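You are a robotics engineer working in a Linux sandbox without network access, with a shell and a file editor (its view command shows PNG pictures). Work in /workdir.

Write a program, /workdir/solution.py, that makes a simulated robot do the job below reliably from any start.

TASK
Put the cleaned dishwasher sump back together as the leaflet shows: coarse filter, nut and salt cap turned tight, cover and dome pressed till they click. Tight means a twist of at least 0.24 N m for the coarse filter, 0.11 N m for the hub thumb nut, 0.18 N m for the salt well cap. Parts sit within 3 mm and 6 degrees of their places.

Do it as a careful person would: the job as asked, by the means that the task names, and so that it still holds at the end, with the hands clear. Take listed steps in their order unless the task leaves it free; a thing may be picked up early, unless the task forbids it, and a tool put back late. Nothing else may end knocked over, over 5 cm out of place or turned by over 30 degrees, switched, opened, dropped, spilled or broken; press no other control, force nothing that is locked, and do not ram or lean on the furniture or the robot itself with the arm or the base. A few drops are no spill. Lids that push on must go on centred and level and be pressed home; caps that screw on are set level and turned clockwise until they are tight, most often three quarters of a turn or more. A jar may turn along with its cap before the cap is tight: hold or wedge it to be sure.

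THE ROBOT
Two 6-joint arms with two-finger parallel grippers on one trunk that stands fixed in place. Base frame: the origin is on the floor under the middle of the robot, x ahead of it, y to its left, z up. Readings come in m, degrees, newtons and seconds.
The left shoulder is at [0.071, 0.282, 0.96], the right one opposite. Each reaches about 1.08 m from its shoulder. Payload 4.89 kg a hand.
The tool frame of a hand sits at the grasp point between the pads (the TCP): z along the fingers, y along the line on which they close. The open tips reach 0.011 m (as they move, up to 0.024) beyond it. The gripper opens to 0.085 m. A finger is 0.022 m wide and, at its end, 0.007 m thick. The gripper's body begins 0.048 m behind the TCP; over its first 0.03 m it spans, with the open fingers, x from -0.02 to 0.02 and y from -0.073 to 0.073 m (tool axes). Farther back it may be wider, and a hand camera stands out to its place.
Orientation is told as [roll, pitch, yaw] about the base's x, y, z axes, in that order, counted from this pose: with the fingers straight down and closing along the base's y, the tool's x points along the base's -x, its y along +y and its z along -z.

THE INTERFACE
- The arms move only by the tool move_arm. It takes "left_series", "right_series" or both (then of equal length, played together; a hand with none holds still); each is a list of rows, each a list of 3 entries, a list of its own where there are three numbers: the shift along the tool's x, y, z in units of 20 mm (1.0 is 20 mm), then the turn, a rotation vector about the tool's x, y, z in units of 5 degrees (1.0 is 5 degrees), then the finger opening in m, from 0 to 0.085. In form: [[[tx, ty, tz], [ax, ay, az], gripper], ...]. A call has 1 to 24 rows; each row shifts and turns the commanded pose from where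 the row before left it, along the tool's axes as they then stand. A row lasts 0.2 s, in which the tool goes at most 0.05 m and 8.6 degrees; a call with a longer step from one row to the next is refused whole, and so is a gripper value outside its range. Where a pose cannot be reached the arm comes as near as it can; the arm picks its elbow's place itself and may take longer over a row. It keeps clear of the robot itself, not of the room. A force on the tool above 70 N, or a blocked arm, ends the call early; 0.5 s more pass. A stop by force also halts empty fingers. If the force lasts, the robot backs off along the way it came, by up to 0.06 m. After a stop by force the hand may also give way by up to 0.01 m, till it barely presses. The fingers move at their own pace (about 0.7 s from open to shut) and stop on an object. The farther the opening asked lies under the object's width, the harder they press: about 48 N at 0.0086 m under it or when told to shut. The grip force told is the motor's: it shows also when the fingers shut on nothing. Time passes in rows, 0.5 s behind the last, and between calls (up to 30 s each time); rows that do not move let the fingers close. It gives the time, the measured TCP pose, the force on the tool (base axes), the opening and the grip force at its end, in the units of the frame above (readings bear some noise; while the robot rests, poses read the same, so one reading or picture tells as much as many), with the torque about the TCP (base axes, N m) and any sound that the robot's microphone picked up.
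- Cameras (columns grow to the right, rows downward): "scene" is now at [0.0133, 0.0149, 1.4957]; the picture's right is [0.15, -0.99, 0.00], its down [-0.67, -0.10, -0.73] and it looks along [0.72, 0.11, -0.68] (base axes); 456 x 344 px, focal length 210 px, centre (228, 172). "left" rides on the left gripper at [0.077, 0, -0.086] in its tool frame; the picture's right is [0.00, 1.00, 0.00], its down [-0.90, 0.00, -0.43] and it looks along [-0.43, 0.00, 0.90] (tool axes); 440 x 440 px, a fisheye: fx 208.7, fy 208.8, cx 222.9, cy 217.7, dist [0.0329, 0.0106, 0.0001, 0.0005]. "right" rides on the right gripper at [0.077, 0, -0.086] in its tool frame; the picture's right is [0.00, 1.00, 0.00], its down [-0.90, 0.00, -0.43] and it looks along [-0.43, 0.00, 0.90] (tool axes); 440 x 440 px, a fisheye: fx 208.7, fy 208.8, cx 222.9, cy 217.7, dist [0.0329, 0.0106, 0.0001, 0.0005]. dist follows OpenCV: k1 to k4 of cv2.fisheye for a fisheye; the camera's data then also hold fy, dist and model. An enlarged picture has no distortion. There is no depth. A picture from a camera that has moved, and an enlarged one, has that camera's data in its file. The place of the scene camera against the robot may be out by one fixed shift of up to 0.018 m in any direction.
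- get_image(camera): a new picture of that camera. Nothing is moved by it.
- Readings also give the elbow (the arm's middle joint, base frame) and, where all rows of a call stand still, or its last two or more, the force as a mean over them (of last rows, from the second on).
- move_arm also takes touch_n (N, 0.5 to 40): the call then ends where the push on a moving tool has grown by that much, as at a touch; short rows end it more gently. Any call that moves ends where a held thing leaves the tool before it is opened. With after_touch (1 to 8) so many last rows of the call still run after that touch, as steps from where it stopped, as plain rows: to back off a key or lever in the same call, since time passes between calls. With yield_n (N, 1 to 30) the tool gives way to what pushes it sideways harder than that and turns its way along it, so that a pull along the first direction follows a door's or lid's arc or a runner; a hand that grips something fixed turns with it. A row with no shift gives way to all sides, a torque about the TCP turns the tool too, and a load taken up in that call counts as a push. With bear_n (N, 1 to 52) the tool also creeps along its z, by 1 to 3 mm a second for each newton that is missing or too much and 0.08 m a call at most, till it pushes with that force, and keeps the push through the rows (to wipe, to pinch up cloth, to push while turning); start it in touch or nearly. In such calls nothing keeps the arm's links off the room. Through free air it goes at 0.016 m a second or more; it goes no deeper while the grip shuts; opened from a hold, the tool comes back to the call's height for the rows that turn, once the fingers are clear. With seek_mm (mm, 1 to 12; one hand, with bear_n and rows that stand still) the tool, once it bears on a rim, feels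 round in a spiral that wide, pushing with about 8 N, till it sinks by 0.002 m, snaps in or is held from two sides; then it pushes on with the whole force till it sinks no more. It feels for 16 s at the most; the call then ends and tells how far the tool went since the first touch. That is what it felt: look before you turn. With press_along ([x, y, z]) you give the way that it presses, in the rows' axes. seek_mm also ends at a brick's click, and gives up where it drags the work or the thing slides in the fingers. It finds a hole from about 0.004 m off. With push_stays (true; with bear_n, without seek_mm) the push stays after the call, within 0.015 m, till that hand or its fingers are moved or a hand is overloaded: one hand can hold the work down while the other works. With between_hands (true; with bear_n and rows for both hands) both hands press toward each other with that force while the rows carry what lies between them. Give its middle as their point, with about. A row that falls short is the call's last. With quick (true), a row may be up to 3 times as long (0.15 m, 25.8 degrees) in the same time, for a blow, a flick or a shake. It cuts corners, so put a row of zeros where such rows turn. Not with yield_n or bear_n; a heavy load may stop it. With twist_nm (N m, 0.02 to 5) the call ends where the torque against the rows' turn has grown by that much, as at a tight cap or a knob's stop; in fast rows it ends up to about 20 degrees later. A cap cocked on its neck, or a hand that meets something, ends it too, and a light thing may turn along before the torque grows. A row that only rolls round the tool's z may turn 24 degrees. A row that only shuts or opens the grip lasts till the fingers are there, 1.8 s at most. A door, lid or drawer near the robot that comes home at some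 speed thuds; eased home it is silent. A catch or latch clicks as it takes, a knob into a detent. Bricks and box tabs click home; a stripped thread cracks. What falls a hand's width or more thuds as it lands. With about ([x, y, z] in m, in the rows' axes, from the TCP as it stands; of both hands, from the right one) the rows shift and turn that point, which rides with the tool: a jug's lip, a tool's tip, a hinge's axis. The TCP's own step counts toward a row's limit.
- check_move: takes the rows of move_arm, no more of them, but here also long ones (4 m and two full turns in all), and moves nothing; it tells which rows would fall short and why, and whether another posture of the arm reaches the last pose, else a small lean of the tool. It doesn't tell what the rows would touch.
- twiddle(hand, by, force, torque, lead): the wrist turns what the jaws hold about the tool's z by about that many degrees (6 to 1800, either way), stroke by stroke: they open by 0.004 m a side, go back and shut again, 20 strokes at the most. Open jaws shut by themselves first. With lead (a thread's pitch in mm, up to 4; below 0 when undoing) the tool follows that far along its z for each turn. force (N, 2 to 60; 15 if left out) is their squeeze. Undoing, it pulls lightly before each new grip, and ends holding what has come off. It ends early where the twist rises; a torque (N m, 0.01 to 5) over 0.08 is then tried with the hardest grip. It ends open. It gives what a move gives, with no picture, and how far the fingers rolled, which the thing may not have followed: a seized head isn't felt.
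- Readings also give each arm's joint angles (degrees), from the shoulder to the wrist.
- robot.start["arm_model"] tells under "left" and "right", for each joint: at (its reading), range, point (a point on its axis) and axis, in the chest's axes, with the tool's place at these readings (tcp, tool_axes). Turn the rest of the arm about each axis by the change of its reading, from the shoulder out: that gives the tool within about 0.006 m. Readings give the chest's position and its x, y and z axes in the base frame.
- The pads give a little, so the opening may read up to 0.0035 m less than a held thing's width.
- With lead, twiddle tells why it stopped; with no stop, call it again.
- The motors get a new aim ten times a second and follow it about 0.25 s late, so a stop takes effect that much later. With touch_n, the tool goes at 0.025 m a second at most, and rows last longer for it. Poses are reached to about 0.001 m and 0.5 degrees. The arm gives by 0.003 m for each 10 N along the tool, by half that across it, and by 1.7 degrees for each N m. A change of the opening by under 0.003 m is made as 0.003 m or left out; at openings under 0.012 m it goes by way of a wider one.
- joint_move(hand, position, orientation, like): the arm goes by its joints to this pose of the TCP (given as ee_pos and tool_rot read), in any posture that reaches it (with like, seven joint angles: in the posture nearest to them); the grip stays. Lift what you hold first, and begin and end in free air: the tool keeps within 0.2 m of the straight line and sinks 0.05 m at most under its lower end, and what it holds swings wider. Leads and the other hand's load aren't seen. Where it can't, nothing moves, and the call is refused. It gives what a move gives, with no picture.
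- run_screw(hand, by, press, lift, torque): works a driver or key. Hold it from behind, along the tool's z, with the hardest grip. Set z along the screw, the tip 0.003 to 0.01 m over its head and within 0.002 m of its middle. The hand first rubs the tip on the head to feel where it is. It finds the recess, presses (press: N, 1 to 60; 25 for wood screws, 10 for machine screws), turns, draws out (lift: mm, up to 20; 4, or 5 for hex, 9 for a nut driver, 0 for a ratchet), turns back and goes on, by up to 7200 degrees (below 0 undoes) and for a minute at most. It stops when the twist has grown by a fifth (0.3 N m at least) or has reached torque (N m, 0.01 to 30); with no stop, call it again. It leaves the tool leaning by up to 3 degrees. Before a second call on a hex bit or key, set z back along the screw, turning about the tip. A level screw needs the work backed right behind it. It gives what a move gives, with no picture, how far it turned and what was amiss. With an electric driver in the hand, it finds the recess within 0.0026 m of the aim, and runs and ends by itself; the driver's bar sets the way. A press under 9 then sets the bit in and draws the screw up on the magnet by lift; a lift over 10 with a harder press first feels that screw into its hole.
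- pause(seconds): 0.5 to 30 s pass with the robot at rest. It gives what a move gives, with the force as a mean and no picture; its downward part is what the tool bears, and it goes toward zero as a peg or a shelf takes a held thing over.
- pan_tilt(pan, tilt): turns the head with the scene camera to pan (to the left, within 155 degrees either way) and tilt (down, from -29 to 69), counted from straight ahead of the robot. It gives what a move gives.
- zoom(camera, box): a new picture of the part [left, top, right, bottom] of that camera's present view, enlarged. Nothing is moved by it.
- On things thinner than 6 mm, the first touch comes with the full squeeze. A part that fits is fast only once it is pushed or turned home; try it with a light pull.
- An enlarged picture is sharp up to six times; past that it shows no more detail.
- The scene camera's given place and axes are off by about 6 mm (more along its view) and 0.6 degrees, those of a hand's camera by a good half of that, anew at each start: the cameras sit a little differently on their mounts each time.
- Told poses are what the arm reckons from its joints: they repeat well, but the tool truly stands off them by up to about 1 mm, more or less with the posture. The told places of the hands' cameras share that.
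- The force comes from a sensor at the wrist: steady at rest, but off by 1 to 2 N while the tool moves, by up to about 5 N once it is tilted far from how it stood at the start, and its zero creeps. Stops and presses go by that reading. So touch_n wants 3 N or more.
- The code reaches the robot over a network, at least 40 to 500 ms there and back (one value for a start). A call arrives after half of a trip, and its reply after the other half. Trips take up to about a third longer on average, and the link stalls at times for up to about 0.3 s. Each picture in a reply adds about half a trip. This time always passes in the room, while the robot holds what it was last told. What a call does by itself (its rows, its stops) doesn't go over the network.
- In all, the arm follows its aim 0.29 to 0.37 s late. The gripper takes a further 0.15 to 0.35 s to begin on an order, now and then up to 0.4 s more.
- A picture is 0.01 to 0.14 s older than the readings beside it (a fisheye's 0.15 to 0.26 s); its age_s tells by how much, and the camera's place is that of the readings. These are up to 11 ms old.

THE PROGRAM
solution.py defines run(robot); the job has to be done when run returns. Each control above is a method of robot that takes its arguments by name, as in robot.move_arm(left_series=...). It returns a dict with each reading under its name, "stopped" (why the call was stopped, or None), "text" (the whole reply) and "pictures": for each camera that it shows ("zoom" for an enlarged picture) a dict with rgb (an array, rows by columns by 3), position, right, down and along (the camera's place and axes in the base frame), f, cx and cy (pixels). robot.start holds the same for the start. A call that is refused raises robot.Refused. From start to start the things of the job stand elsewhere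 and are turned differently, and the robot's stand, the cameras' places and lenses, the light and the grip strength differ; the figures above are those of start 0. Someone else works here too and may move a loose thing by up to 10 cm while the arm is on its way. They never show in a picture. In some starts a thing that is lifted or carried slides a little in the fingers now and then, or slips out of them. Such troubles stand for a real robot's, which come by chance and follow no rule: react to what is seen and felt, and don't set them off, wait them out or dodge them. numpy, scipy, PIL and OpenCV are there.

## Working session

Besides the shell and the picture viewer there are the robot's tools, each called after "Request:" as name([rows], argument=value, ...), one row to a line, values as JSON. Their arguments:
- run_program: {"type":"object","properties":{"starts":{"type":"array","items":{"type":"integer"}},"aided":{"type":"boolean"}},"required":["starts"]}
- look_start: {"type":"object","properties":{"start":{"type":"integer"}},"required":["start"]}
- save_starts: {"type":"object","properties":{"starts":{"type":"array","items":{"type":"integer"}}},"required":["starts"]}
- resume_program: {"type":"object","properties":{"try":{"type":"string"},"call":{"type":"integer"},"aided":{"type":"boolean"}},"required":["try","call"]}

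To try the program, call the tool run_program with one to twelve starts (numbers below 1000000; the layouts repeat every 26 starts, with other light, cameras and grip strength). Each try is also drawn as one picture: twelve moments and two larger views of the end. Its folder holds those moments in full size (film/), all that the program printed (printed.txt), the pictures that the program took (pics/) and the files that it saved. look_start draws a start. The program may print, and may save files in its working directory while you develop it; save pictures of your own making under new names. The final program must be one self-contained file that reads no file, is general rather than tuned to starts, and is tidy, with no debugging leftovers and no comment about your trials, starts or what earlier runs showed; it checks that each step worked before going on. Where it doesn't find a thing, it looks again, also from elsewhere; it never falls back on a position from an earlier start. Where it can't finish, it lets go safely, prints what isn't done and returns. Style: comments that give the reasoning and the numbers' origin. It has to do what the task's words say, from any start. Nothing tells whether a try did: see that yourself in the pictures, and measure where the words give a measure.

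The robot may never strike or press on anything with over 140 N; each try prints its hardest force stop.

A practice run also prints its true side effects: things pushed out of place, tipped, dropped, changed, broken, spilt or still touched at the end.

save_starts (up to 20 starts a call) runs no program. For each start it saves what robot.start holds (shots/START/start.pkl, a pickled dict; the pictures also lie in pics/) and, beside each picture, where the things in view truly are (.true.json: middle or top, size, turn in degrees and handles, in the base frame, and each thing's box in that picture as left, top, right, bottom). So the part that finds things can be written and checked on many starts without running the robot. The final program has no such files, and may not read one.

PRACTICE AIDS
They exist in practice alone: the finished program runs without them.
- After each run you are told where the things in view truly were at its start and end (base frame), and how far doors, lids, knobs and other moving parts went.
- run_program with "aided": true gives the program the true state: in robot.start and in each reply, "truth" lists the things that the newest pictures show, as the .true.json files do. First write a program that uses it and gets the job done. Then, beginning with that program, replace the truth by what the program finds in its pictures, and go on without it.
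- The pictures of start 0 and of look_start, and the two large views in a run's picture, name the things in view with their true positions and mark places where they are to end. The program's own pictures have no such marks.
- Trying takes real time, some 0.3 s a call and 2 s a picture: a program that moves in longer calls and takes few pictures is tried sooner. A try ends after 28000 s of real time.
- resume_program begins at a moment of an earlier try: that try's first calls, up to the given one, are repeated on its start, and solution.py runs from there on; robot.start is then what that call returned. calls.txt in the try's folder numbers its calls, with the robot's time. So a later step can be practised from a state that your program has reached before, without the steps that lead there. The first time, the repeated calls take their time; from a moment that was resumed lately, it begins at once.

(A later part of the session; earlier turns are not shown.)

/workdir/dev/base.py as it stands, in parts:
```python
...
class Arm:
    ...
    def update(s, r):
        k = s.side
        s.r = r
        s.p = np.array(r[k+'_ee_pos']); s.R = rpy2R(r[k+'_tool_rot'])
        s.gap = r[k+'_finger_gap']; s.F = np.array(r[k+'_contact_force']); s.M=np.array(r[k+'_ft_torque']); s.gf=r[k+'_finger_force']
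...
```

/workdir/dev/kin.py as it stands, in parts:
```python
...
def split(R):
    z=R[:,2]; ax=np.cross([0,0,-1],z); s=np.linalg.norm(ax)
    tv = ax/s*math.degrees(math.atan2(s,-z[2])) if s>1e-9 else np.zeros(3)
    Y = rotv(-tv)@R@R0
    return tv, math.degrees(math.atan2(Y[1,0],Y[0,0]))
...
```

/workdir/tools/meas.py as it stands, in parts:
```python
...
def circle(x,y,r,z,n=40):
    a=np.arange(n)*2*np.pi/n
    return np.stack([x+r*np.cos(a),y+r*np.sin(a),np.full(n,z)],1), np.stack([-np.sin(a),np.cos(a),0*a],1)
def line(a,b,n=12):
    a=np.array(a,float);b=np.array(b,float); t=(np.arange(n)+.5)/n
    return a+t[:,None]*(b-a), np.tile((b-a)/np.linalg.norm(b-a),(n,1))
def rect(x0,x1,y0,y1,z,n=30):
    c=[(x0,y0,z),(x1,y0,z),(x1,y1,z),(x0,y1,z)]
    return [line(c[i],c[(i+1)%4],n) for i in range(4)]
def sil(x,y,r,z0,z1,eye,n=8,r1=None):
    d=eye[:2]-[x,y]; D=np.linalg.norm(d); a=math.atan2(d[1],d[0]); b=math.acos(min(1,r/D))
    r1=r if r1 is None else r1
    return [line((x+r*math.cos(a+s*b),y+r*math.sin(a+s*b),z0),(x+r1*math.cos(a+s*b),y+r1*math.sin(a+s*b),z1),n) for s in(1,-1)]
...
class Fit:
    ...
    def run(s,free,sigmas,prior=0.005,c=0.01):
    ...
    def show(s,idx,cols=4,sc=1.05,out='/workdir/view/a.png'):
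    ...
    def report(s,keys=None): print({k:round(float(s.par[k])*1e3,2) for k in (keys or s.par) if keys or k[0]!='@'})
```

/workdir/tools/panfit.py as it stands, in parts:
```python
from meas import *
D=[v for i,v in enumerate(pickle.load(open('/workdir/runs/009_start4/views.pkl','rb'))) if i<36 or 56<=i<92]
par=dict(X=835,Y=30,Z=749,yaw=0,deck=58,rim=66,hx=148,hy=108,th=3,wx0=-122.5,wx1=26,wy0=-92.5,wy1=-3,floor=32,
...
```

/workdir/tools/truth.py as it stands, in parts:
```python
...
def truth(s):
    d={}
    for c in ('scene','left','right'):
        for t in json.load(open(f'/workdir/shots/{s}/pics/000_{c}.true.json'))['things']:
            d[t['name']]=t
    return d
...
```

```bash
cd /workdir; cat tools/meas.py; cat tools/v.py; cat tools/mont.py; cat tools/truth.py; ls start0 start0/pics shots/4 shots/4/pics
```

```text
"""offline parametric edge fit: measures shapes + camera mounts"""
import numpy as np, cv2, pickle, math
from scipy.spatial.transform import Rotation as Rot
np.set_printoptions(precision=4,suppress=True,linewidth=170)
def circle(x,y,r,z,n=40):
    a=np.arange(n)*2*np.pi/n
    return np.stack([x+r*np.cos(a),y+r*np.sin(a),np.full(n,z)],1), np.stack([-np.sin(a),np.cos(a),0*a],1)
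def line(a,b,n=12):
    a=np.array(a,float);b=np.array(b,float); t=(np.arange(n)+.5)/n
    return a+t[:,None]*(b-a), np.tile((b-a)/np.linalg.norm(b-a),(n,1))
def rect(x0,x1,y0,y1,z,n=30):
    c=[(x0,y0,z),(x1,y0,z),(x1,y1,z),(x0,y1,z)]
    return [line(c[i],c[(i+1)%4],n) for i in range(4)]
def sil(x,y,r,z0,z1,eye,n=8,r1=None):
    d=eye[:2]-[x,y]; D=np.linalg.norm(d); a=math.atan2(d[1],d[0]); b=math.acos(min(1,r/D))
    r1=r if r1 is None else r1
    return [line((x+r*math.cos(a+s*b),y+r*math.sin(a+s*b),z0),(x+r1*math.cos(a+s*b),y+r1*math.sin(a+s*b),z1),n) for s in(1,-1)]
def inside(solids,P,e=0.0003):
    out=np.zeros(P.shape[:-1],bool); x,y,z=P[...,0],P[...,1],P[...,2]
    for s in solids:
        k=e if s[0] in 'TB' else -e
        if s[0] in 'Tt':
            _,cx,cy,ri,ro,z0,z1=s; r=np.hypot(x-cx,y-cy)
            m=(r<ro-k)&((r>ri+k)|(ri<=0))&(z>z0+k)&(z<z1-k)
        else:
            _,x0,x1,y0,y1,z0,z1=s
            m=(x>x0+k)&(x<x1-k)&(y>y0+k)&(y<y1-k)&(z>z0+k)&(z<z1-k)
        out=(out|m) if s[0] in 'TB' else (out&~m)
    return out
def camera(v,cal):
    Rc=np.stack([v['right'],v['down'],v['along']],1)
    return v['position']+Rc@cal[:3], Rc@Rot.from_rotvec(cal[3:6]).as_matrix(), 1+cal[6]
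def proj(v,cam,P):
    d=(P-cam[0])@cam[1]
    return np.stack([v['cx']+v['f']*cam[2]*d[:,0]/d[:,2]-0.5, v['cy']+v.get('fy',v['f'])*cam[2]*d[:,1]/d[:,2]-0.5],1)
def prep(v):
    if 'im' not in v: v['im']=cv2.GaussianBlur(np.log(v['rgb'].astype(np.float32)+15),(0,0),0.8)
    return v['im']
def profiles(v,uv,n,w):
    im=prep(v); k=np.arange(-w-1,w+1.01,0.5); t=np.stack([-n[:,1],n[:,0]],1); acc=0
    for o in(-2,0,2):
        G=(uv[:,None]+k[None,:,None]*n[:,None]+o*t[:,None]).astype(np.float32)
        acc=acc+cv2.remap(im,G[...,0],G[...,1],cv2.INTER_LINEAR,borderMode=cv2.BORDER_REPLICATE)/3
    g=np.linalg.norm(acc[:,2:]-acc[:,:-2],axis=2)/1.73; k=k[1:-1]
    pk=(g[:,1:-1]>=g[:,2:])&(g[:,1:-1]>g[:,:-2])
    sub=0.25*(g[:,2:]-g[:,:-2])/np.maximum(2*g[:,1:-1]-g[:,2:]-g[:,:-2],1e-9)
    return k[1:-1]+np.where(pk,sub,0), np.where(pk,g[:,1:-1],0)
def shift(v,uv,n,w):
    im=cv2.GaussianBlur(prep(v),(0,0),1.5); gx=cv2.Sobel(im,-1,1,0)/8; gy=cv2.Sobel(im,-1,0,1)/8
    w=int(w); acc=np.zeros((2*w+1,2*w+1),np.float32); B=12; maps=[]
    for b in range(B):
        a=b*np.pi/B; g=np.linalg.norm(gx*np.cos(a)+gy*np.sin(a),axis=2)-0.7*np.linalg.norm(-gx*np.sin(a)+gy*np.cos(a),axis=2)
        g=np.maximum(g,0); maps.append(np.pad(g/(g+0.02),w))
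    for (u,vv),nn in zip(np.round(uv).astype(int),n):
        acc+=maps[int(round(math.atan2(nn[1],nn[0])/np.pi*B))%B][vv:vv+2*w+1,u:u+2*w+1]
    j,i=np.unravel_index(acc.argmax(),acc.shape)
    return np.array([i-w,j-w],float)
class Fit:
    def __init__(s,views,model,par,pose):
        """model(par,eye)->(edges,solids); pose(par,view)->(R,t)"""
        s.V,s.model,s.par,s.pose=views,model,dict(par),pose
        for side in('left','right'):
            for i in range(7): s.par.setdefault(f'{side}{i}',0.0)
        s.stp=[f"@{n}_{i}" for n in sorted({v['st'] for v in views}) for i in range(6)]
        for k in s.stp: s.par.setdefault(k,0.0)
    def pts(s,par,v):
        cam=camera(v,np.array([par[f"{v['side']}{i}"]+par.get(f"@{v.get('st')}_{i}",0) for i in range(7)])); R,t=s.pose(par,v)
        eye=(cam[0]-t)@R
        E,sol=s.model(par,eye)
        P=np.vstack([e[0] for e in E]);T=np.vstack([e[1] for e in E])
        return P,T,sol,eye,cam,R,t
    def vis(s,v):
        P,T,sol,eye,cam,R,t=s.pts(s.par,v)
        uv=proj(v,cam,P@R.T+t); tt=proj(v,cam,(P+1e-4*T)@R.T+t)-uv; tt/=np.linalg.norm(tt,axis=1)[:,None]+1e-12
        ok=np.all((uv>4)&(uv<435),1); d=eye-P; d/=np.linalg.norm(d,axis=1)[:,None]
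        i=np.where(ok)[0]
        steps=np.r_[0.0005:0.01:0.0005,0.01:0.09:0.0015]
        ok[i]=~inside(sol,P[i,None]+d[i,None]*steps[None,:,None]).any(1)
        return ok,uv,np.stack([-tt[:,1],tt[:,0]],1)
    def run(s,free,sigmas,prior=0.005,c=0.01):
        for sg in sigmas:
            H=np.zeros((len(free),)*2);b=np.zeros(len(free)); res=[]; s.per=[]
            for v in s.V:
                ok,uv,n=s.vis(v)
                if ok.sum()<3: s.per.append(0); continue
                uv,n=uv[ok],n[ok]
                sp=max(0.7,sg*1e-3*v['f']/np.linalg.norm(v['position']-v['P']))
                if sg>=4:
                    sh=shift(v,uv,n,sp); r=n@sh; W=np.ones(len(r))/sp**2*(len(r)>30)/(1+(np.linalg.norm(sh)/sp*2)**2)*20
                else:
                    k,g=profiles(v,uv,n,math.ceil(3*sp))
                    w=np.minimum(np.maximum(g-0.004,0),0.05)*np.exp(-k*k/2/sp/sp); W=w.sum(1)
                    r=(w*k).sum(1)/(W+1e-9); W=W/(W+c)/sp**2
                J=np.zeros((len(uv),len(free)))
                for j,f in enumerate(free):
                    if f[:-1] in('left','right') and f[:-1]!=v['side']: continue
                    if f[0]=='@' and f[1:-2]!=str(v['st']): continue
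                    q=dict(s.par); q[f]+=1e-5
                    P,T,sol,eye,cam,R,t=s.pts(q,v)
                    J[:,j]=((proj(v,cam,P[ok]@R.T+t)-uv)*n).sum(1)/1e-5
                H+=J.T@(J*W[:,None]); b+=J.T@(W*r); res.append((W*sp**2,r))
            H*=0.1;b*=0.1
            for j,f in enumerate(free):
                if f[0]=='@':
                    sd=0.0004 if f[-1] in '012' else 0.001
                    H[j,j]+=1/sd**2; b[j]-=s.par[f]/sd**2
            d=np.linalg.solve(H+np.eye(len(free))/prior**2,b)*(1.3 if sg<4 else 1)
            for j,f in enumerate(free): s.par[f]+=d[j]
            W=np.concatenate([a for a,_ in res]); r=np.concatenate([a for _,a in res])
            print(f'sg {sg} n {len(W)} meanW {W.mean():.3f} rms {np.sqrt((W*r*r).sum()/W.sum()):.2f} step {np.abs(d).max()*1e3:.3f}')
    def show(s,idx,cols=4,sc=1.05,out='/workdir/view/a.png'):
        T=[]
        for i in idx:
            v=s.V[i]; im=v['rgb'][:,:,::-1].astype(float); im=np.clip((im/np.percentile(im,99.5))**0.8*255,0,255).astype(np.uint8).copy()
            im=cv2.resize(im,None,fx=sc,fy=sc,interpolation=cv2.INTER_CUBIC)
            ok,uv,n=s.vis(v)
            for u in uv[ok]: cv2.circle(im,tuple(np.round(((u+.5)*sc-.5)*16).astype(int)),16,(0,0,255) if v.get('tag') not in('valve','float') else (255,255,0),-1,cv2.LINE_AA,4)
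            cv2.putText(im,f"{i} {v.get('tag','')}",(5,18),0,0.6,(0,255,255),2); T.append(im)
        while len(T)%cols: T.append(T[0]*0)
        cv2.imwrite(out,np.vstack([np.hstack(T[i:i+cols]) for i in range(0,len(T),cols)]))
    def report(s,keys=None): print({k:round(float(s.par[k])*1e3,2) for k in (keys or s.par) if keys or k[0]!='@'})
import pickle,cv2,numpy as np,sys
D=pickle.load(open(sys.argv[1],'rb')); idx=eval(sys.argv[2]); cols=int(sys.argv[3]); sc=float(sys.argv[4])
T=[]
for i in idx:
    im=D[i]['rgb'][:,:,::-1].astype(float); im=np.clip((im/np.percentile(im,99.5))**0.8*255,0,255).astype(np.uint8).copy()
    im=cv2.resize(im,None,fx=sc,fy=sc,interpolation=cv2.INTER_CUBIC); cv2.putText(im,f"{i} {D[i].get('tag','')}",(5,18),0,0.6,(0,255,255),2); T.append(im)
while len(T)%cols: T.append(T[0]*0)
cv2.imwrite('/workdir/view/a.png',np.vstack([np.hstack(T[i:i+cols]) for i in range(0,len(T),cols)]))
import sys, cv2, numpy as np
# usage: mont.py out cols scale files...
out, cols, sc = sys.argv[1], int(sys.argv[2]), float(sys.argv[3])
ims=[]
for f in sys.argv[4:]:
    im=cv2.imread(f); im=cv2.resize(im,None,fx=sc,fy=sc,interpolation=cv2.INTER_CUBIC if sc>1 else cv2.INTER_AREA)
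    cv2.putText(im,f.split('/')[-1][:-4],(3,14),0,0.45,(0,255,255),1)
    ims.append(im)
h=max(i.shape[0] for i in ims); w=max(i.shape[1] for i in ims)
rows=(len(ims)+cols-1)//cols
M=np.zeros((rows*h,cols*w,3),np.uint8)
for k,i in enumerate(ims):
    r,c=divmod(k,cols); M[r*h:r*h+i.shape[0],c*w:c*w+i.shape[1]]=i
cv2.imwrite(out,M)
import json,glob,sys
def truth(s):
    d={}
    for c in ('scene','left','right'):
        for t in json.load(open(f'/workdir/shots/{s}/pics/000_{c}.true.json'))['things']:
            d[t['name']]=t
    return d
if __name__=='__main__':
    names=list(truth(0))
    for n in sorted(set(sum([list(truth(s)) for s in range(13)],[]))):
        print(n)
        for s in range(13):
            t=truth(s).get(n)
            if t: print('  ',s,t['centre'],t['size'],t['yaw'],t['tilt'],t['foot_top_z'], {k:v for k,v in t.items() if k not in('name','centre','size','yaw','tilt','foot_top_z','box')} or '')
shots/4:
pics
start.pkl

shots/4/pics:
000_left.json
000_left.png
000_left.true.json
000_right.json
000_right.png
000_right.true.json
000_scene.json
000_scene.png
000_scene.true.json

start0:
pics

start0/pics:
000_left.json
000_left.png
000_right.json
000_right.png
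000_scene.json
000_scene.png
```

```bash
cd /workdir; python tools/v.py runs/009_start4/views.pkl "[36,37,38,39,48,49,50,51,52,53,54,55]" 4 0.78
```

```text
(no output)
```

View /workdir/view/a.png

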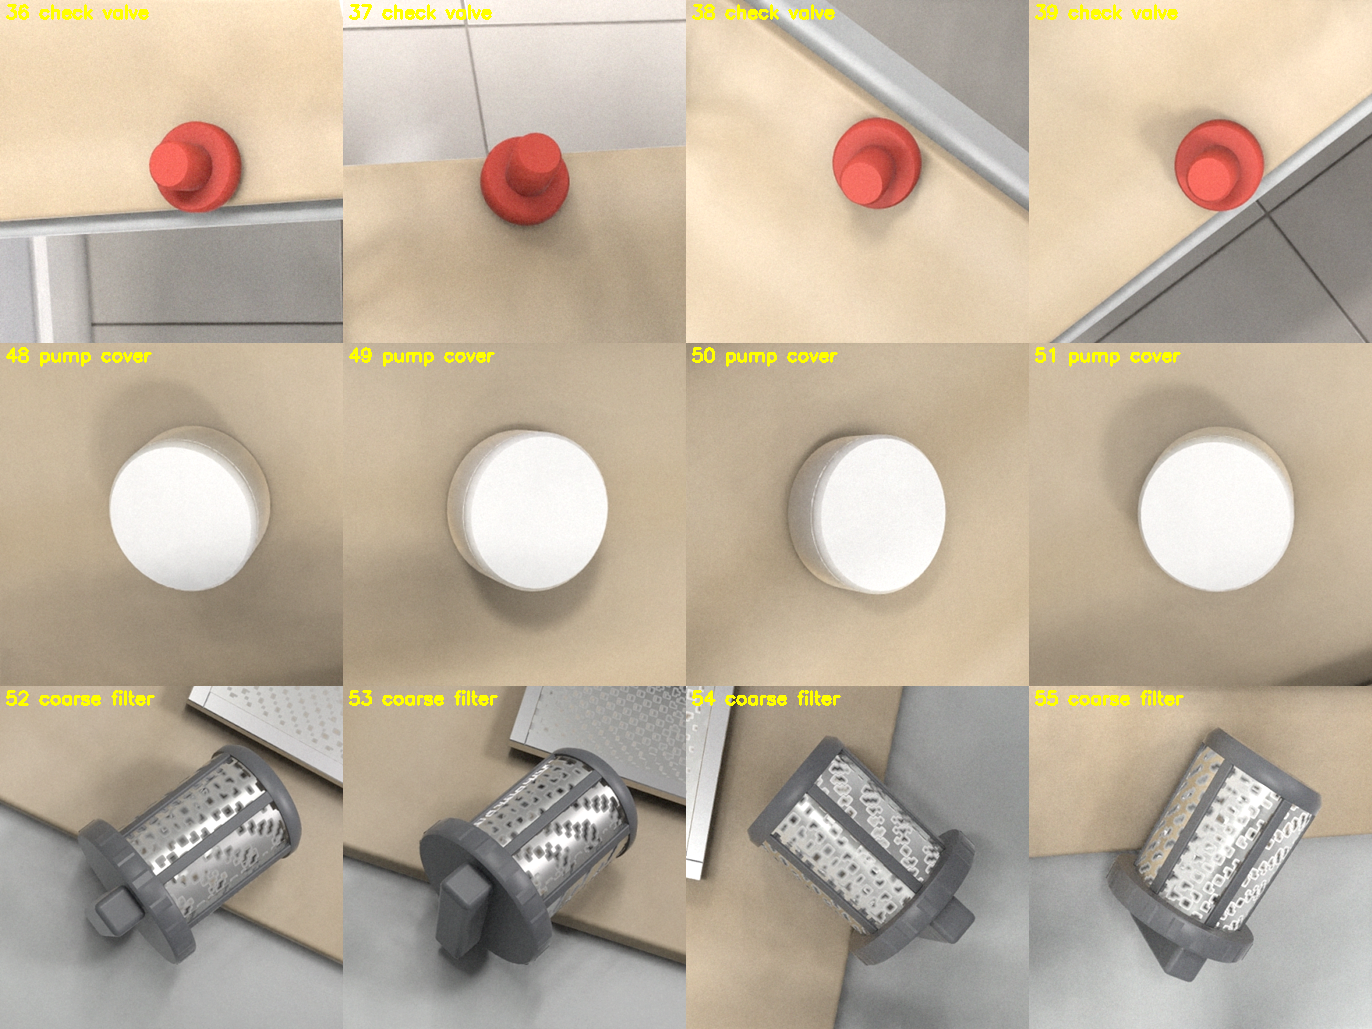

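```bash
cd /workdir; python tools/v.py runs/009_start4/views.pkl "[40,41,42,43,44,45,46,47,92,93,96,97]" 4 0.78; cp view/a.png view/b.png; python tools/v.py runs/009_start4/views.pkl "[98,100,104,105,108,109,112,113,116,117,120,124]" 4 0.78
```

```text
(no output)
```

View /workdir/view/b.png

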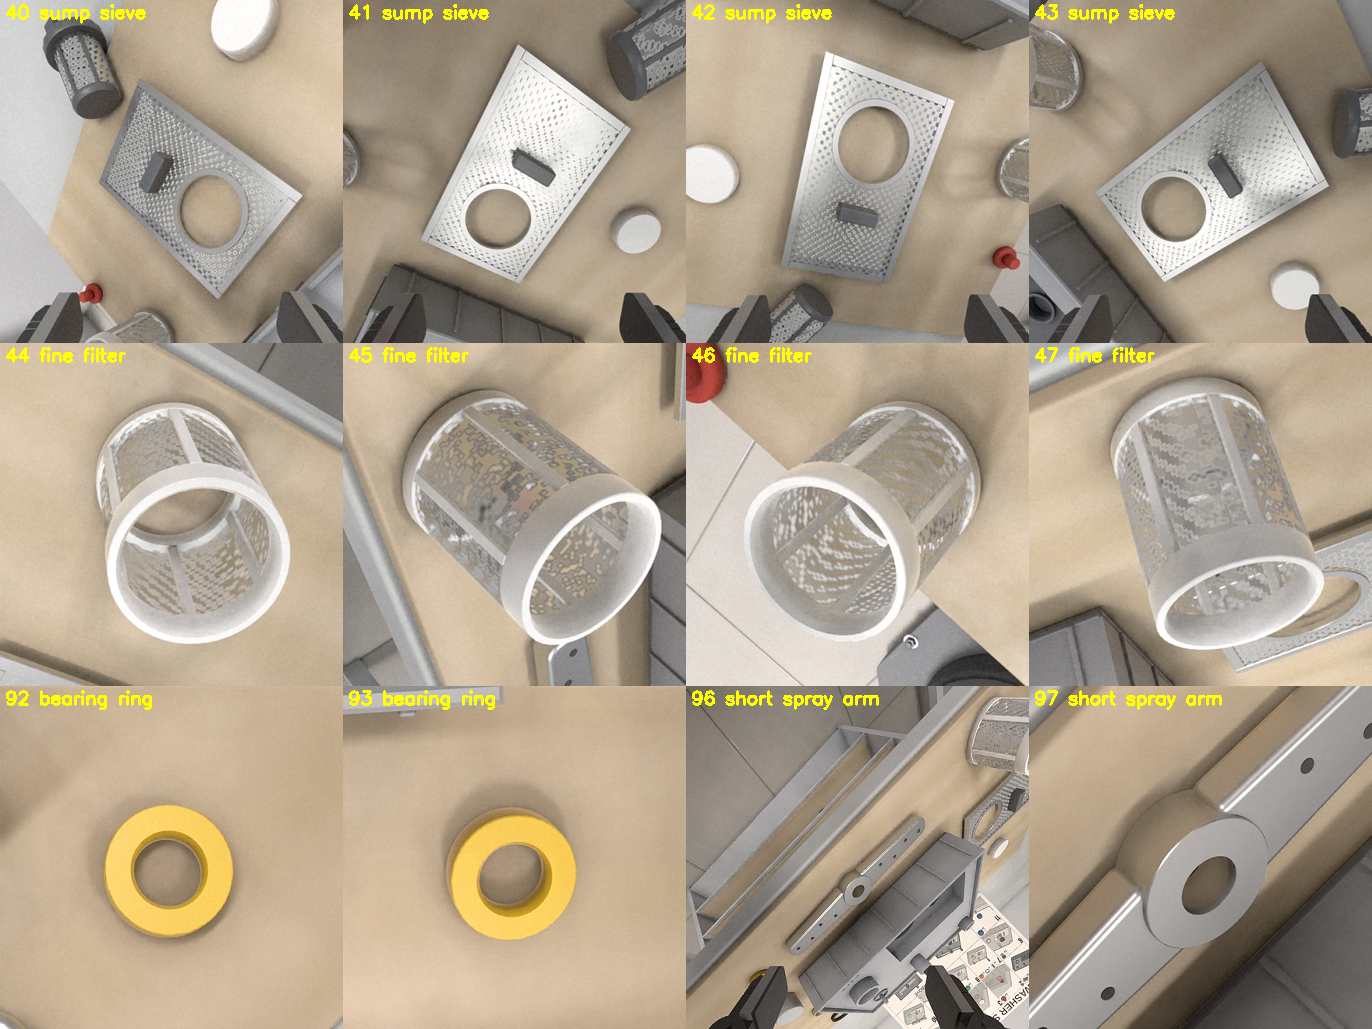

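View /workdir/view/a.png

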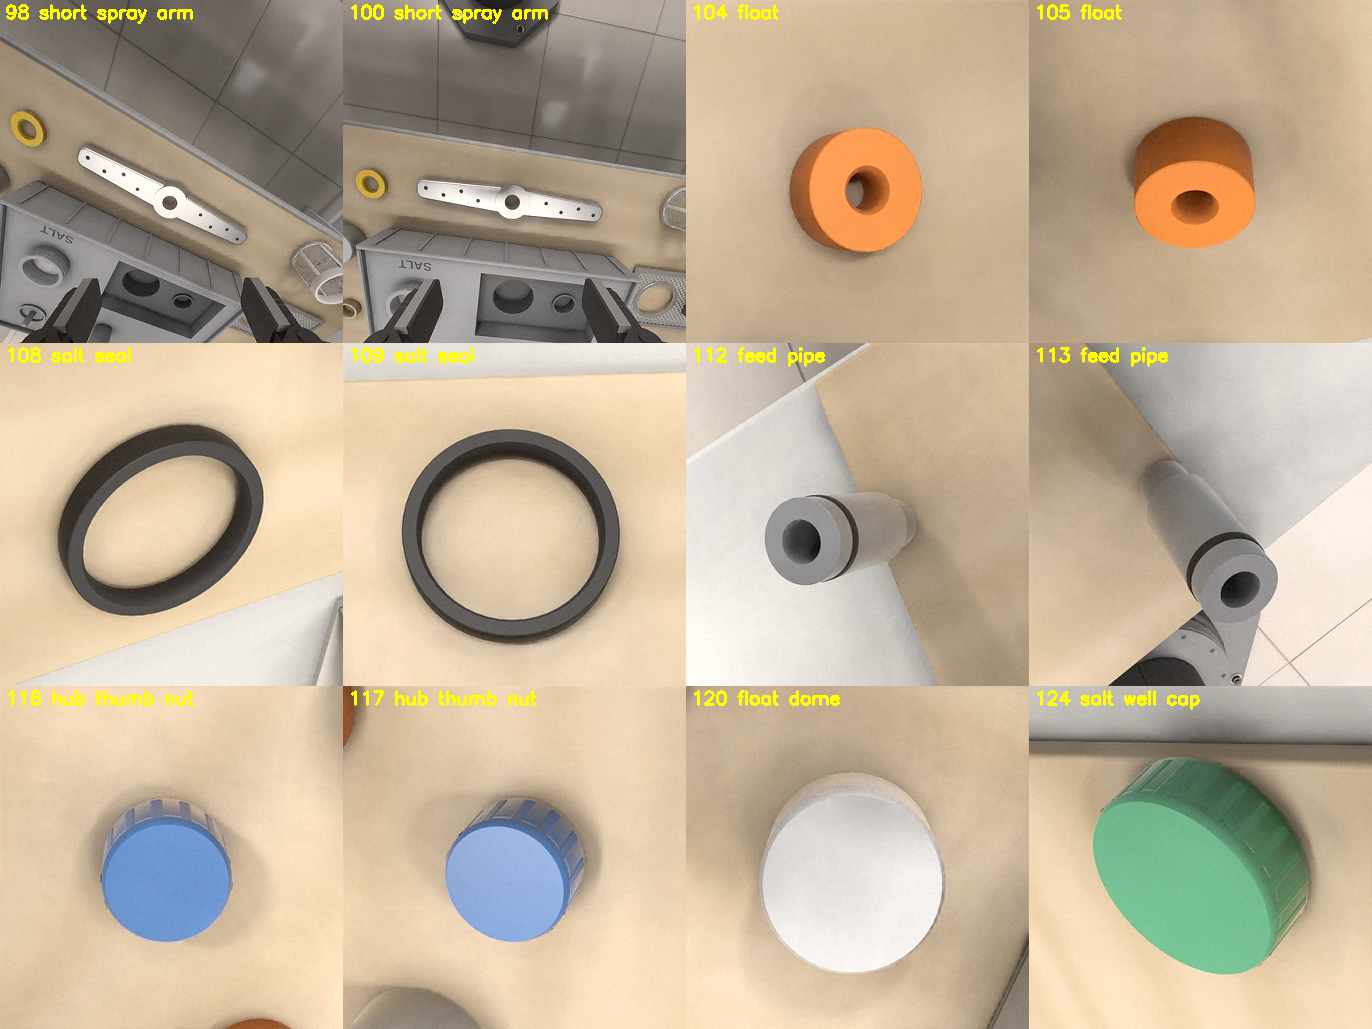

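View /workdir/start0/pics/000_scene.png

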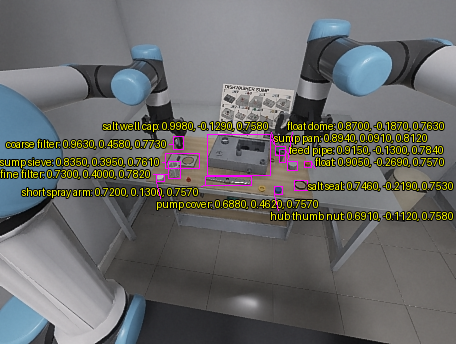

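```bash
cd /workdir; cat tools/panfit3.py; python - <<'E'
import sys; sys.path.insert(0,'tools')
from truth import truth
import pickle
for k,v in truth(4).items(): print(k,{a:b for a,b in v.items() if a not in('name','box')})
p=pickle.load(open('/tmp/pan3.pkl','rb')); print({k:round(v*1e3,2) for k,v in p.items() if k[0]!='@'})
E
cp /tmp/pan3.pkl tools/pan3.pkl; tail -40 runs/009_start4/printed.txt | cut -c1-200; ls runs/009_start4
```

```text
from panfit import *
p=pickle.load(open('/tmp/pan2.pkl','rb'))
for k in('wx0','wx1','px','fx','sx','hbx','flx','dx'): p[k]-=0.0017
for k in('wy0','wy1','py','fy','sy','hby','fly','dy'): p[k]+=0.0001
p['Y']-=0.0017; p['X']-=0.0001
p.update(hx=.149,hy=.109,rim=.066,th=.003)
LEVEL[0]=1
F=Fit(D,model,p,pose)
cal=[f'{s}{i}' for s in('left','right') for i in range(6)]
rest=['rim','hx','hy','th','px','py','pro','pri','pz','pb','fb','hr','hz','flx','fly','flo','fli','flz','flp','flpz','dro','db']
F.run(rest,[.6,.6,.5,.5,.4,.4,.3,.3,.3])
F.report()
F.run([k for k in par if k not in('X','Y','Z','yaw')]+cal+F.stp+['left6','right6'],[.3,.25,.25,.2,.2])
F.report(); pickle.dump(F.par,open('/tmp/pan3.pkl','wb'))
F.show([0,10,17,22,60,66],3,0.9)
sump pan {'centre': [0.847, 0.13, 0.812], 'size': [0.3, 0.244, 0.127], 'yaw': -90.0, 'tilt': 0, 'foot_top_z': [0.749, 0.876]}
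check valve {'centre': [0.625, 0.426, 0.759], 'size': [0.023, 0.023, 0.021], 'yaw': 84.0, 'tilt': 0, 'foot_top_z': [0.749, 0.77]}
sump sieve {'centre': [0.785, 0.395, 0.761], 'size': [0.158, 0.098, 0.024], 'yaw': -90.0, 'tilt': 0, 'foot_top_z': [0.749, 0.773]}
fine filter {'centre': [0.649, 0.344, 0.782], 'size': [0.051, 0.051, 0.066], 'yaw': 29.0, 'tilt': 0, 'foot_top_z': [0.749, 0.815]}
bearing ring {'centre': [0.674, -0.035, 0.753], 'size': [0.032, 0.032, 0.008], 'yaw': 55.0, 'tilt': 0, 'foot_top_z': [0.749, 0.757]}
short spray arm {'centre': [0.67, 0.13, 0.757], 'size': [0.224, 0.04, 0.016], 'yaw': -90.0, 'tilt': 0, 'foot_top_z': [0.749, 0.765]}
float {'centre': [0.776, -0.175, 0.757], 'size': [0.03, 0.03, 0.016], 'yaw': 141.0, 'tilt': 0, 'foot_top_z': [0.749, 0.765]}
salt seal {'centre': [0.975, -0.094, 0.753], 'size': [0.058, 0.058, 0.008], 'yaw': 58.0, 'tilt': 0, 'foot_top_z': [0.749, 0.757]}
feed pipe {'centre': [0.674, -0.261, 0.784], 'size': [0.024, 0.024, 0.07], 'yaw': 152.0, 'tilt': 0, 'foot_top_z': [0.749, 0.819]}
pump cover {'centre': [0.896, 0.413, 0.757], 'size': [0.039, 0.039, 0.016], 'yaw': 7.0, 'tilt': 0, 'foot_top_z': [0.749, 0.764]}
coarse filter {'centre': [0.816, 0.525, 0.77], 'size': [0.053, 0.053, 0.07], 'yaw': 61.0, 'tilt': 90, 'foot_top_z': [0.743, 0.796]}
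hub thumb nut {'centre': [0.717, -0.14, 0.758], 'size': [0.032, 0.032, 0.018], 'yaw': 22.0, 'tilt': 0, 'foot_top_z': [0.749, 0.767]}
float dome {'centre': [0.75, -0.073, 0.763], 'size': [0.044, 0.044, 0.029], 'yaw': -138.0, 'tilt': 0, 'foot_top_z': [0.749, 0.778]}
salt well cap {'centre': [0.865, -0.242, 0.758], 'size': [0.058, 0.058, 0.019], 'yaw': 47.0, 'tilt': 0, 'foot_top_z': [0.749, 0.768]}
{'X': np.float64(835.45), 'Y': np.float64(128.97), 'Z': np.float64(748.37), 'yaw': 0.0, 'deck': np.float64(60.06), 'rim': np.float64(65.51), 'hx': np.float64(148.71), 'hy': np.float64(108.63), 'th': np.float64(2.45), 'wx0': np.float64(-125.12), 'wx1': np.float64(24.88), 'wy0': np.float64(-92.16), 'wy1': np.float64(-2.04), 'floor': np.float64(35.52), 'px': np.float64(-85.18), 'py': np.float64(-47.09), 'pro': np.float64(15.58), 'pri': np.float64(13.39), 'pz': np.float64(39.79), 'pb': np.float64(24.05), 'fx': np.float64(-18.06), 'fy': np.float64(-47.15), 'fr': np.float64(26.54), 'fb': np.float64(7.96), 'sx': np.float64(95.08), 'sy': np.float64(-50.17), 'sro': np.float64(23.22), 'sri': np.float64(19.13), 'sz': np.float64(80.09), 'hbx': np.float64(-0.13), 'hby': np.float64(45.01), 'hr': np.float64(13.77), 'hz': np.float64(90.11), 'hp': np.float64(7.85), 'hpz': np.float64(127.26), 'hpt': np.float64(6.48), 'flx': np.float64(100.13), 'fly': np.float64(60.1), 'flo': np.float64(18.36), 'fli': np.float64(16.53), 'flz': np.float64(63.91), 'flp': np.float64(3.88), 'flpz': np.float64(83.12), 'dx': np.float64(-126.28), 'dy': np.float64(86.14), 'dro': np.float64(14.02), 'dri': np.float64(11.05), 'dz': np.float64(78.0), 'db': np.float64(56.43), 'left0': np.float64(-3.98), 'left1': np.float64(2.82), 'left2': np.float64(-7.69), 'left3': np.float64(-6.67), 'left4': np.float64(0.17), 'left5': np.float64(2.94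), 'left6': np.float64(-0.92), 'right0': np.float64(-0.61), 'right1': np.float64(-0.39), 'right2': np.float64(-3.31), 'right3': np.float64(-1.63), 'right4': np.float64(5.68), 'right5': np.float64(1.16), 'right6': np.float64(0.21)}
128
calls.txt
film
film.png
pics
printed.txt
solution.py
views.pkl
```

```bash
cd /workdir; cat > tools/partfit.py <<'E'
import sys; sys.path.insert(0,'/workdir/tools')
from meas import *
from truth import truth
D=pickle.load(open('/workdir/runs/009_start4/views.pkl','rb'))
cal={k:v for k,v in pickle.load(open('/workdir/tools/pan3.pkl','rb')).items() if k[:-1] in('left','right')}
TR=truth(4)
def pose(p,v): return Rot.from_euler('xyz',[p.get('rx',0)*10,p.get('ry',0)*10,p.get('yaw',0)*10]).as_matrix(), np.array([p['X'],p['Y'],p['Z']])
def stack(spec):
    # spec: list of (ri,ro,z0,z1) of names or numbers
    def model(p,eye):
        g=lambda k: p[k] if isinstance(k,str) else k*1e-3
        E=[];S=[]
        for ri,ro,z0,z1 in spec:
            ri,ro,z0,z1=map(g,(ri,ro,z0,z1))
            S.append(('T',0,0,ri,ro,z0,z1))
            E+=[circle(0,0,ro,z1,60),circle(0,0,ro,z0,60)]+sil(0,0,ro,z0,z1,eye)
            if ri>0: E+=[circle(0,0,ri,z1,40),circle(0,0,ri,z0,40)]
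        return E,S
    return model
def fit(name,spec,dims,free=None,model=None,extra={},xfree=[],sig=[.6,.5,.4,.3,.3,.25,.25]):
    V=[v for v in D if v['tag']==name]; t=TR[name]
    par=dict(X=t['centre'][0]+0.0004,Y=t['centre'][1]-0.001,Z=0.7484,**{k:v*1e-3 for k,v in dims.items()},**cal); par.update(extra)
    F=Fit(V,model or stack(spec),par,pose)
    import io,contextlib
    with contextlib.redirect_stdout(io.StringIO()) as o:
        F.run(['X','Y']+xfree,[4,4,1.5,1,1,.7,.7,.5])
        F.run(['X','Y']+xfree+F.stp,[.5,.4,.4])
        F.run(['X','Y']+xfree+(free or list(dims))+F.stp,sig)
    print(name,o.getvalue().splitlines()[-1]); F.report(['X','Y','Z']+xfree+list(dims))
    F.show(range(4),4,0.78,out=f'/workdir/view/f_{name.split()[-1]}.png')
    return F
if __name__=='__main__':
    fit('check valve',[(0,'r0',0,'h0'),(0,'r1','h0','h1')],dict(r0=11.5,h0=4,r1=6,h1=21))
    fit('pump cover',[(0,'r0',0,'h0')],dict(r0=19.3,h0=15.5))
    fit('bearing ring',[('ri','r0',0,'h0')],dict(r0=16,h0=8,ri=9))
    fit('float',[('ri','r0',0,'h0')],dict(r0=15,h0=16,ri=5.5))
    fit('salt seal',[('ri','r0',0,'h0')],dict(r0=29,h0=8,ri=25))
    fit('feed pipe',[(0,'r0',0,'h0'),('ri','r1','h0','h1')],dict(r0=10,h0=20,r1=12,ri=6,h1=70))
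    fit('hub thumb nut',[(0,'r0',0,'h0')],dict(r0=15.5,h0=18))
    fit('float dome',[(0,'r0',0,'h0')],dict(r0=22,h0=29))
    fit('salt well cap',[(0,'r0',0,'h0')],dict(r0=28.5,h0=19))
    fit('fine filter',[('ri0','r0',0,'h0'),('ri','r1','h1','h2')],dict(ri0=22,r0=25,h0=5,r1=25.5,ri=22,h1=54,h2=66))
E
python tools/partfit.py; cd view; python - <<'E'
import cv2,numpy as np
cv2.imwrite('a.png',np.vstack([cv2.imread(f'f_{n}.png') for n in ['valve','pipe','filter']]))
cv2.imwrite('b.png',np.vstack([cv2.imread(f'f_{n}.png')[:,:686] for n in ['cover','ring','float']]))
E
```

```text
check valve sg 0.25 n 857 meanW 0.683 rms 0.82 step 0.041
{'X': 625.1, 'Y': 425.56, 'Z': 748.4, 'r0': 11.54, 'h0': 3.01, 'r1': 5.64, 'h1': 20.72}
pump cover sg 0.25 n 422 meanW 0.810 rms 0.44 step 0.019
{'X': 896.05, 'Y': 412.65, 'Z': 748.4, 'r0': 19.61, 'h0': 13.65}
bearing ring sg 0.25 n 664 meanW 0.818 rms 0.57 step 0.014
{'X': 674.57, 'Y': -36.45, 'Z': 748.4, 'r0': 15.95, 'h0': 8.17, 'ri': 9.59}
float sg 0.25 n 861 meanW 0.810 rms 0.50 step 0.028
{'X': 776.16, 'Y': -176.33, 'Z': 748.4, 'r0': 15.03, 'h0': 15.66, 'ri': 5.88}
salt seal sg 0.25 n 665 meanW 0.800 rms 0.55 step 0.029
{'X': 975.34, 'Y': -95.37, 'Z': 748.4, 'r0': 28.91, 'h0': 8.05, 'ri': 25.13}
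feed pipe sg 0.25 n 737 meanW 0.754 rms 0.47 step 0.033
{'X': 673.99, 'Y': -262.19, 'Z': 748.4, 'r0': 8.81, 'h0': 18.97, 'r1': 11.99, 'ri': 6.1, 'h1': 70.25}
hub thumb nut sg 0.25 n 430 meanW 0.761 rms 0.69 step 0.053
{'X': 717.29, 'Y': -141.21, 'Z': 748.4, 'r0': 15.06, 'h0': 18.85}
float dome sg 0.25 n 408 meanW 0.785 rms 0.40 step 0.010
{'X': 750.25, 'Y': -74.21, 'Z': 748.4, 'r0': 22.31, 'h0': 26.46}
salt well cap sg 0.25 n 412 meanW 0.710 rms 0.85 step 0.219
{'X': 865.12, 'Y': -243.26, 'Z': 748.4, 'r0': 28.63, 'h0': 18.74}
fine filter sg 0.25 n 1291 meanW 0.641 rms 0.75 step 0.058
{'X': 648.83, 'Y': 343.22, 'Z': 748.4, 'ri0': 22.32, 'r0': 24.85, 'h0': 5.02, 'r1': 25.49, 'ri': 23.06, 'h1': 54.26, 'h2': 66.48}
```

View /workdir/view/a.png

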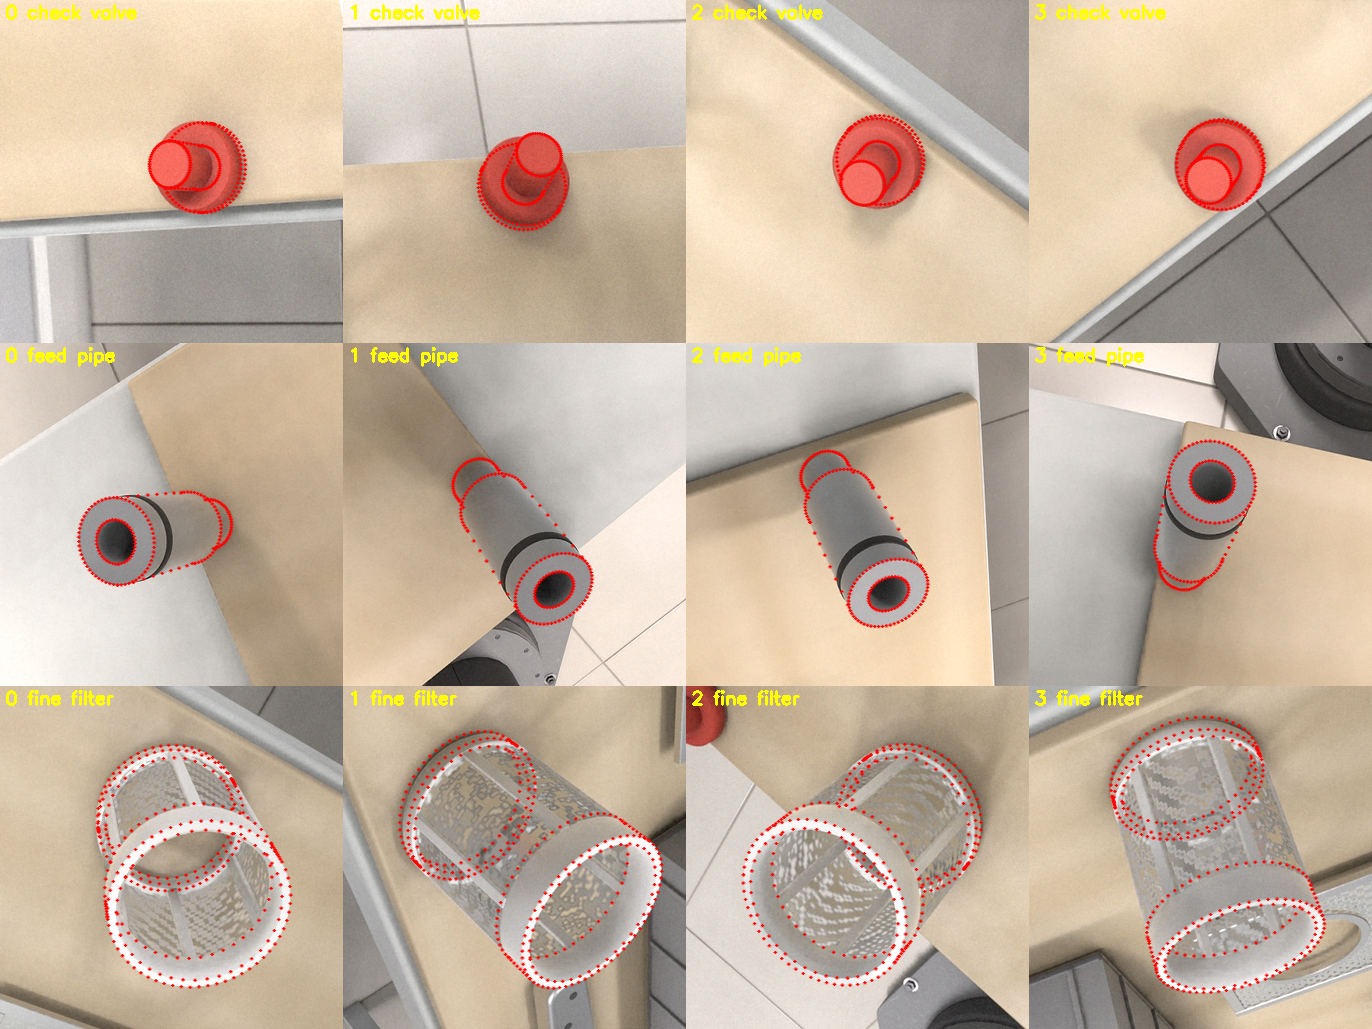

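```bash
cd /workdir; cat > tools/partfit2.py <<'E'
from partfit import *
def boxedges(x0,x1,y0,y1,z0,z1,n=8):
    return rect(x0,x1,y0,y1,z1,n)+rect(x0,x1,y0,y1,z0,n)+[line((x,y,z0),(x,y,z1),4) for x in(x0,x1) for y in(y0,y1)]
def sieve(p,eye):
    E=rect(-p['hx'],p['hx'],-p['hy'],p['hy'],p['t'],40)+[circle(p['cx'],p['cy'],p['r'],p['t'],60)]
    b=(p['tx']-p['tw'],p['tx']+p['tw'],p['ty']-p['tl'],p['ty']+p['tl'],p['t'],p['th'])
    E+=boxedges(*b)
    return E,[('B',-p['hx'],p['hx'],-p['hy'],p['hy'],0,p['t']),('t',p['cx'],p['cy'],0,p['r'],-1,1),('B',)+b]
def arm(p,eye):
    E=[circle(0,0,p['r'],p['h'],60),circle(0,0,p['ri'],p['h'],40),circle(0,0,p['ri'],0,40)]
    for sx in(1,-1):
        for sy in(1,-1): E.append(line((sx*.022,sy*p['w0'],p['hb']),(sx*.1,sy*p['w1'],p['hb']),20))
        E.append(line((sx*p['L'],-.004,p['hb']),(sx*p['L'],.004,p['hb']),5))
    return E,[('T',0,0,p['ri'],p['r'],0,p['h'])]
import sys
w=sys.argv[1]
if w=='s':
    F=fit('sump sieve',None,dict(hx=79,hy=49,t=4,cx=32,cy=0,r=27,tx=-20,ty=0,tw=4,tl=15,th=24),model=sieve,extra=dict(yaw=-np.pi/20),xfree=['yaw'],sig=[1.5,1.5,1,1,1,.7,.7,.6,.5,.4,.4,.3,.3])
    F.show(range(4),2,1.5)
if w=='a':
    F=fit('short spray arm',None,dict(r=20,h=16,ri=9.6,w0=14,w1=9,hb=8,L=112),model=arm,extra=dict(yaw=-np.pi/20),xfree=['yaw'],sig=[1.5,1.5,1,1,1,.7,.7,.6,.5,.4,.4,.3,.3])
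    F.show(range(8),4,.78)
E
cd tools; python partfit2.py s; cp ../view/a.png ../view/b.png; python partfit2.py a
```

```text
sump sieve sg 0.3 n 1124 meanW 0.675 rms 0.44 step 0.077
{'X': 784.09, 'Y': 394.67, 'Z': 748.4, 'yaw': -157.23, 'hx': 78.38, 'hy': 50.12, 't': 3.94, 'cx': 30.37, 'cy': -0.25, 'r': 28.04, 'tx': -19.35, 'ty': 0.88, 'tw': 4.26, 'tl': 15.17, 'th': 25.09}
short spray arm sg 0.3 n 1413 meanW 0.791 rms 0.45 step 0.141
{'X': 670.79, 'Y': 128.63, 'Z': 748.4, 'yaw': -157.05, 'r': 19.93, 'h': 14.91, 'ri': 8.93, 'w0': 13.95, 'w1': 10.37, 'hb': 10.86, 'L': 112.76}
```

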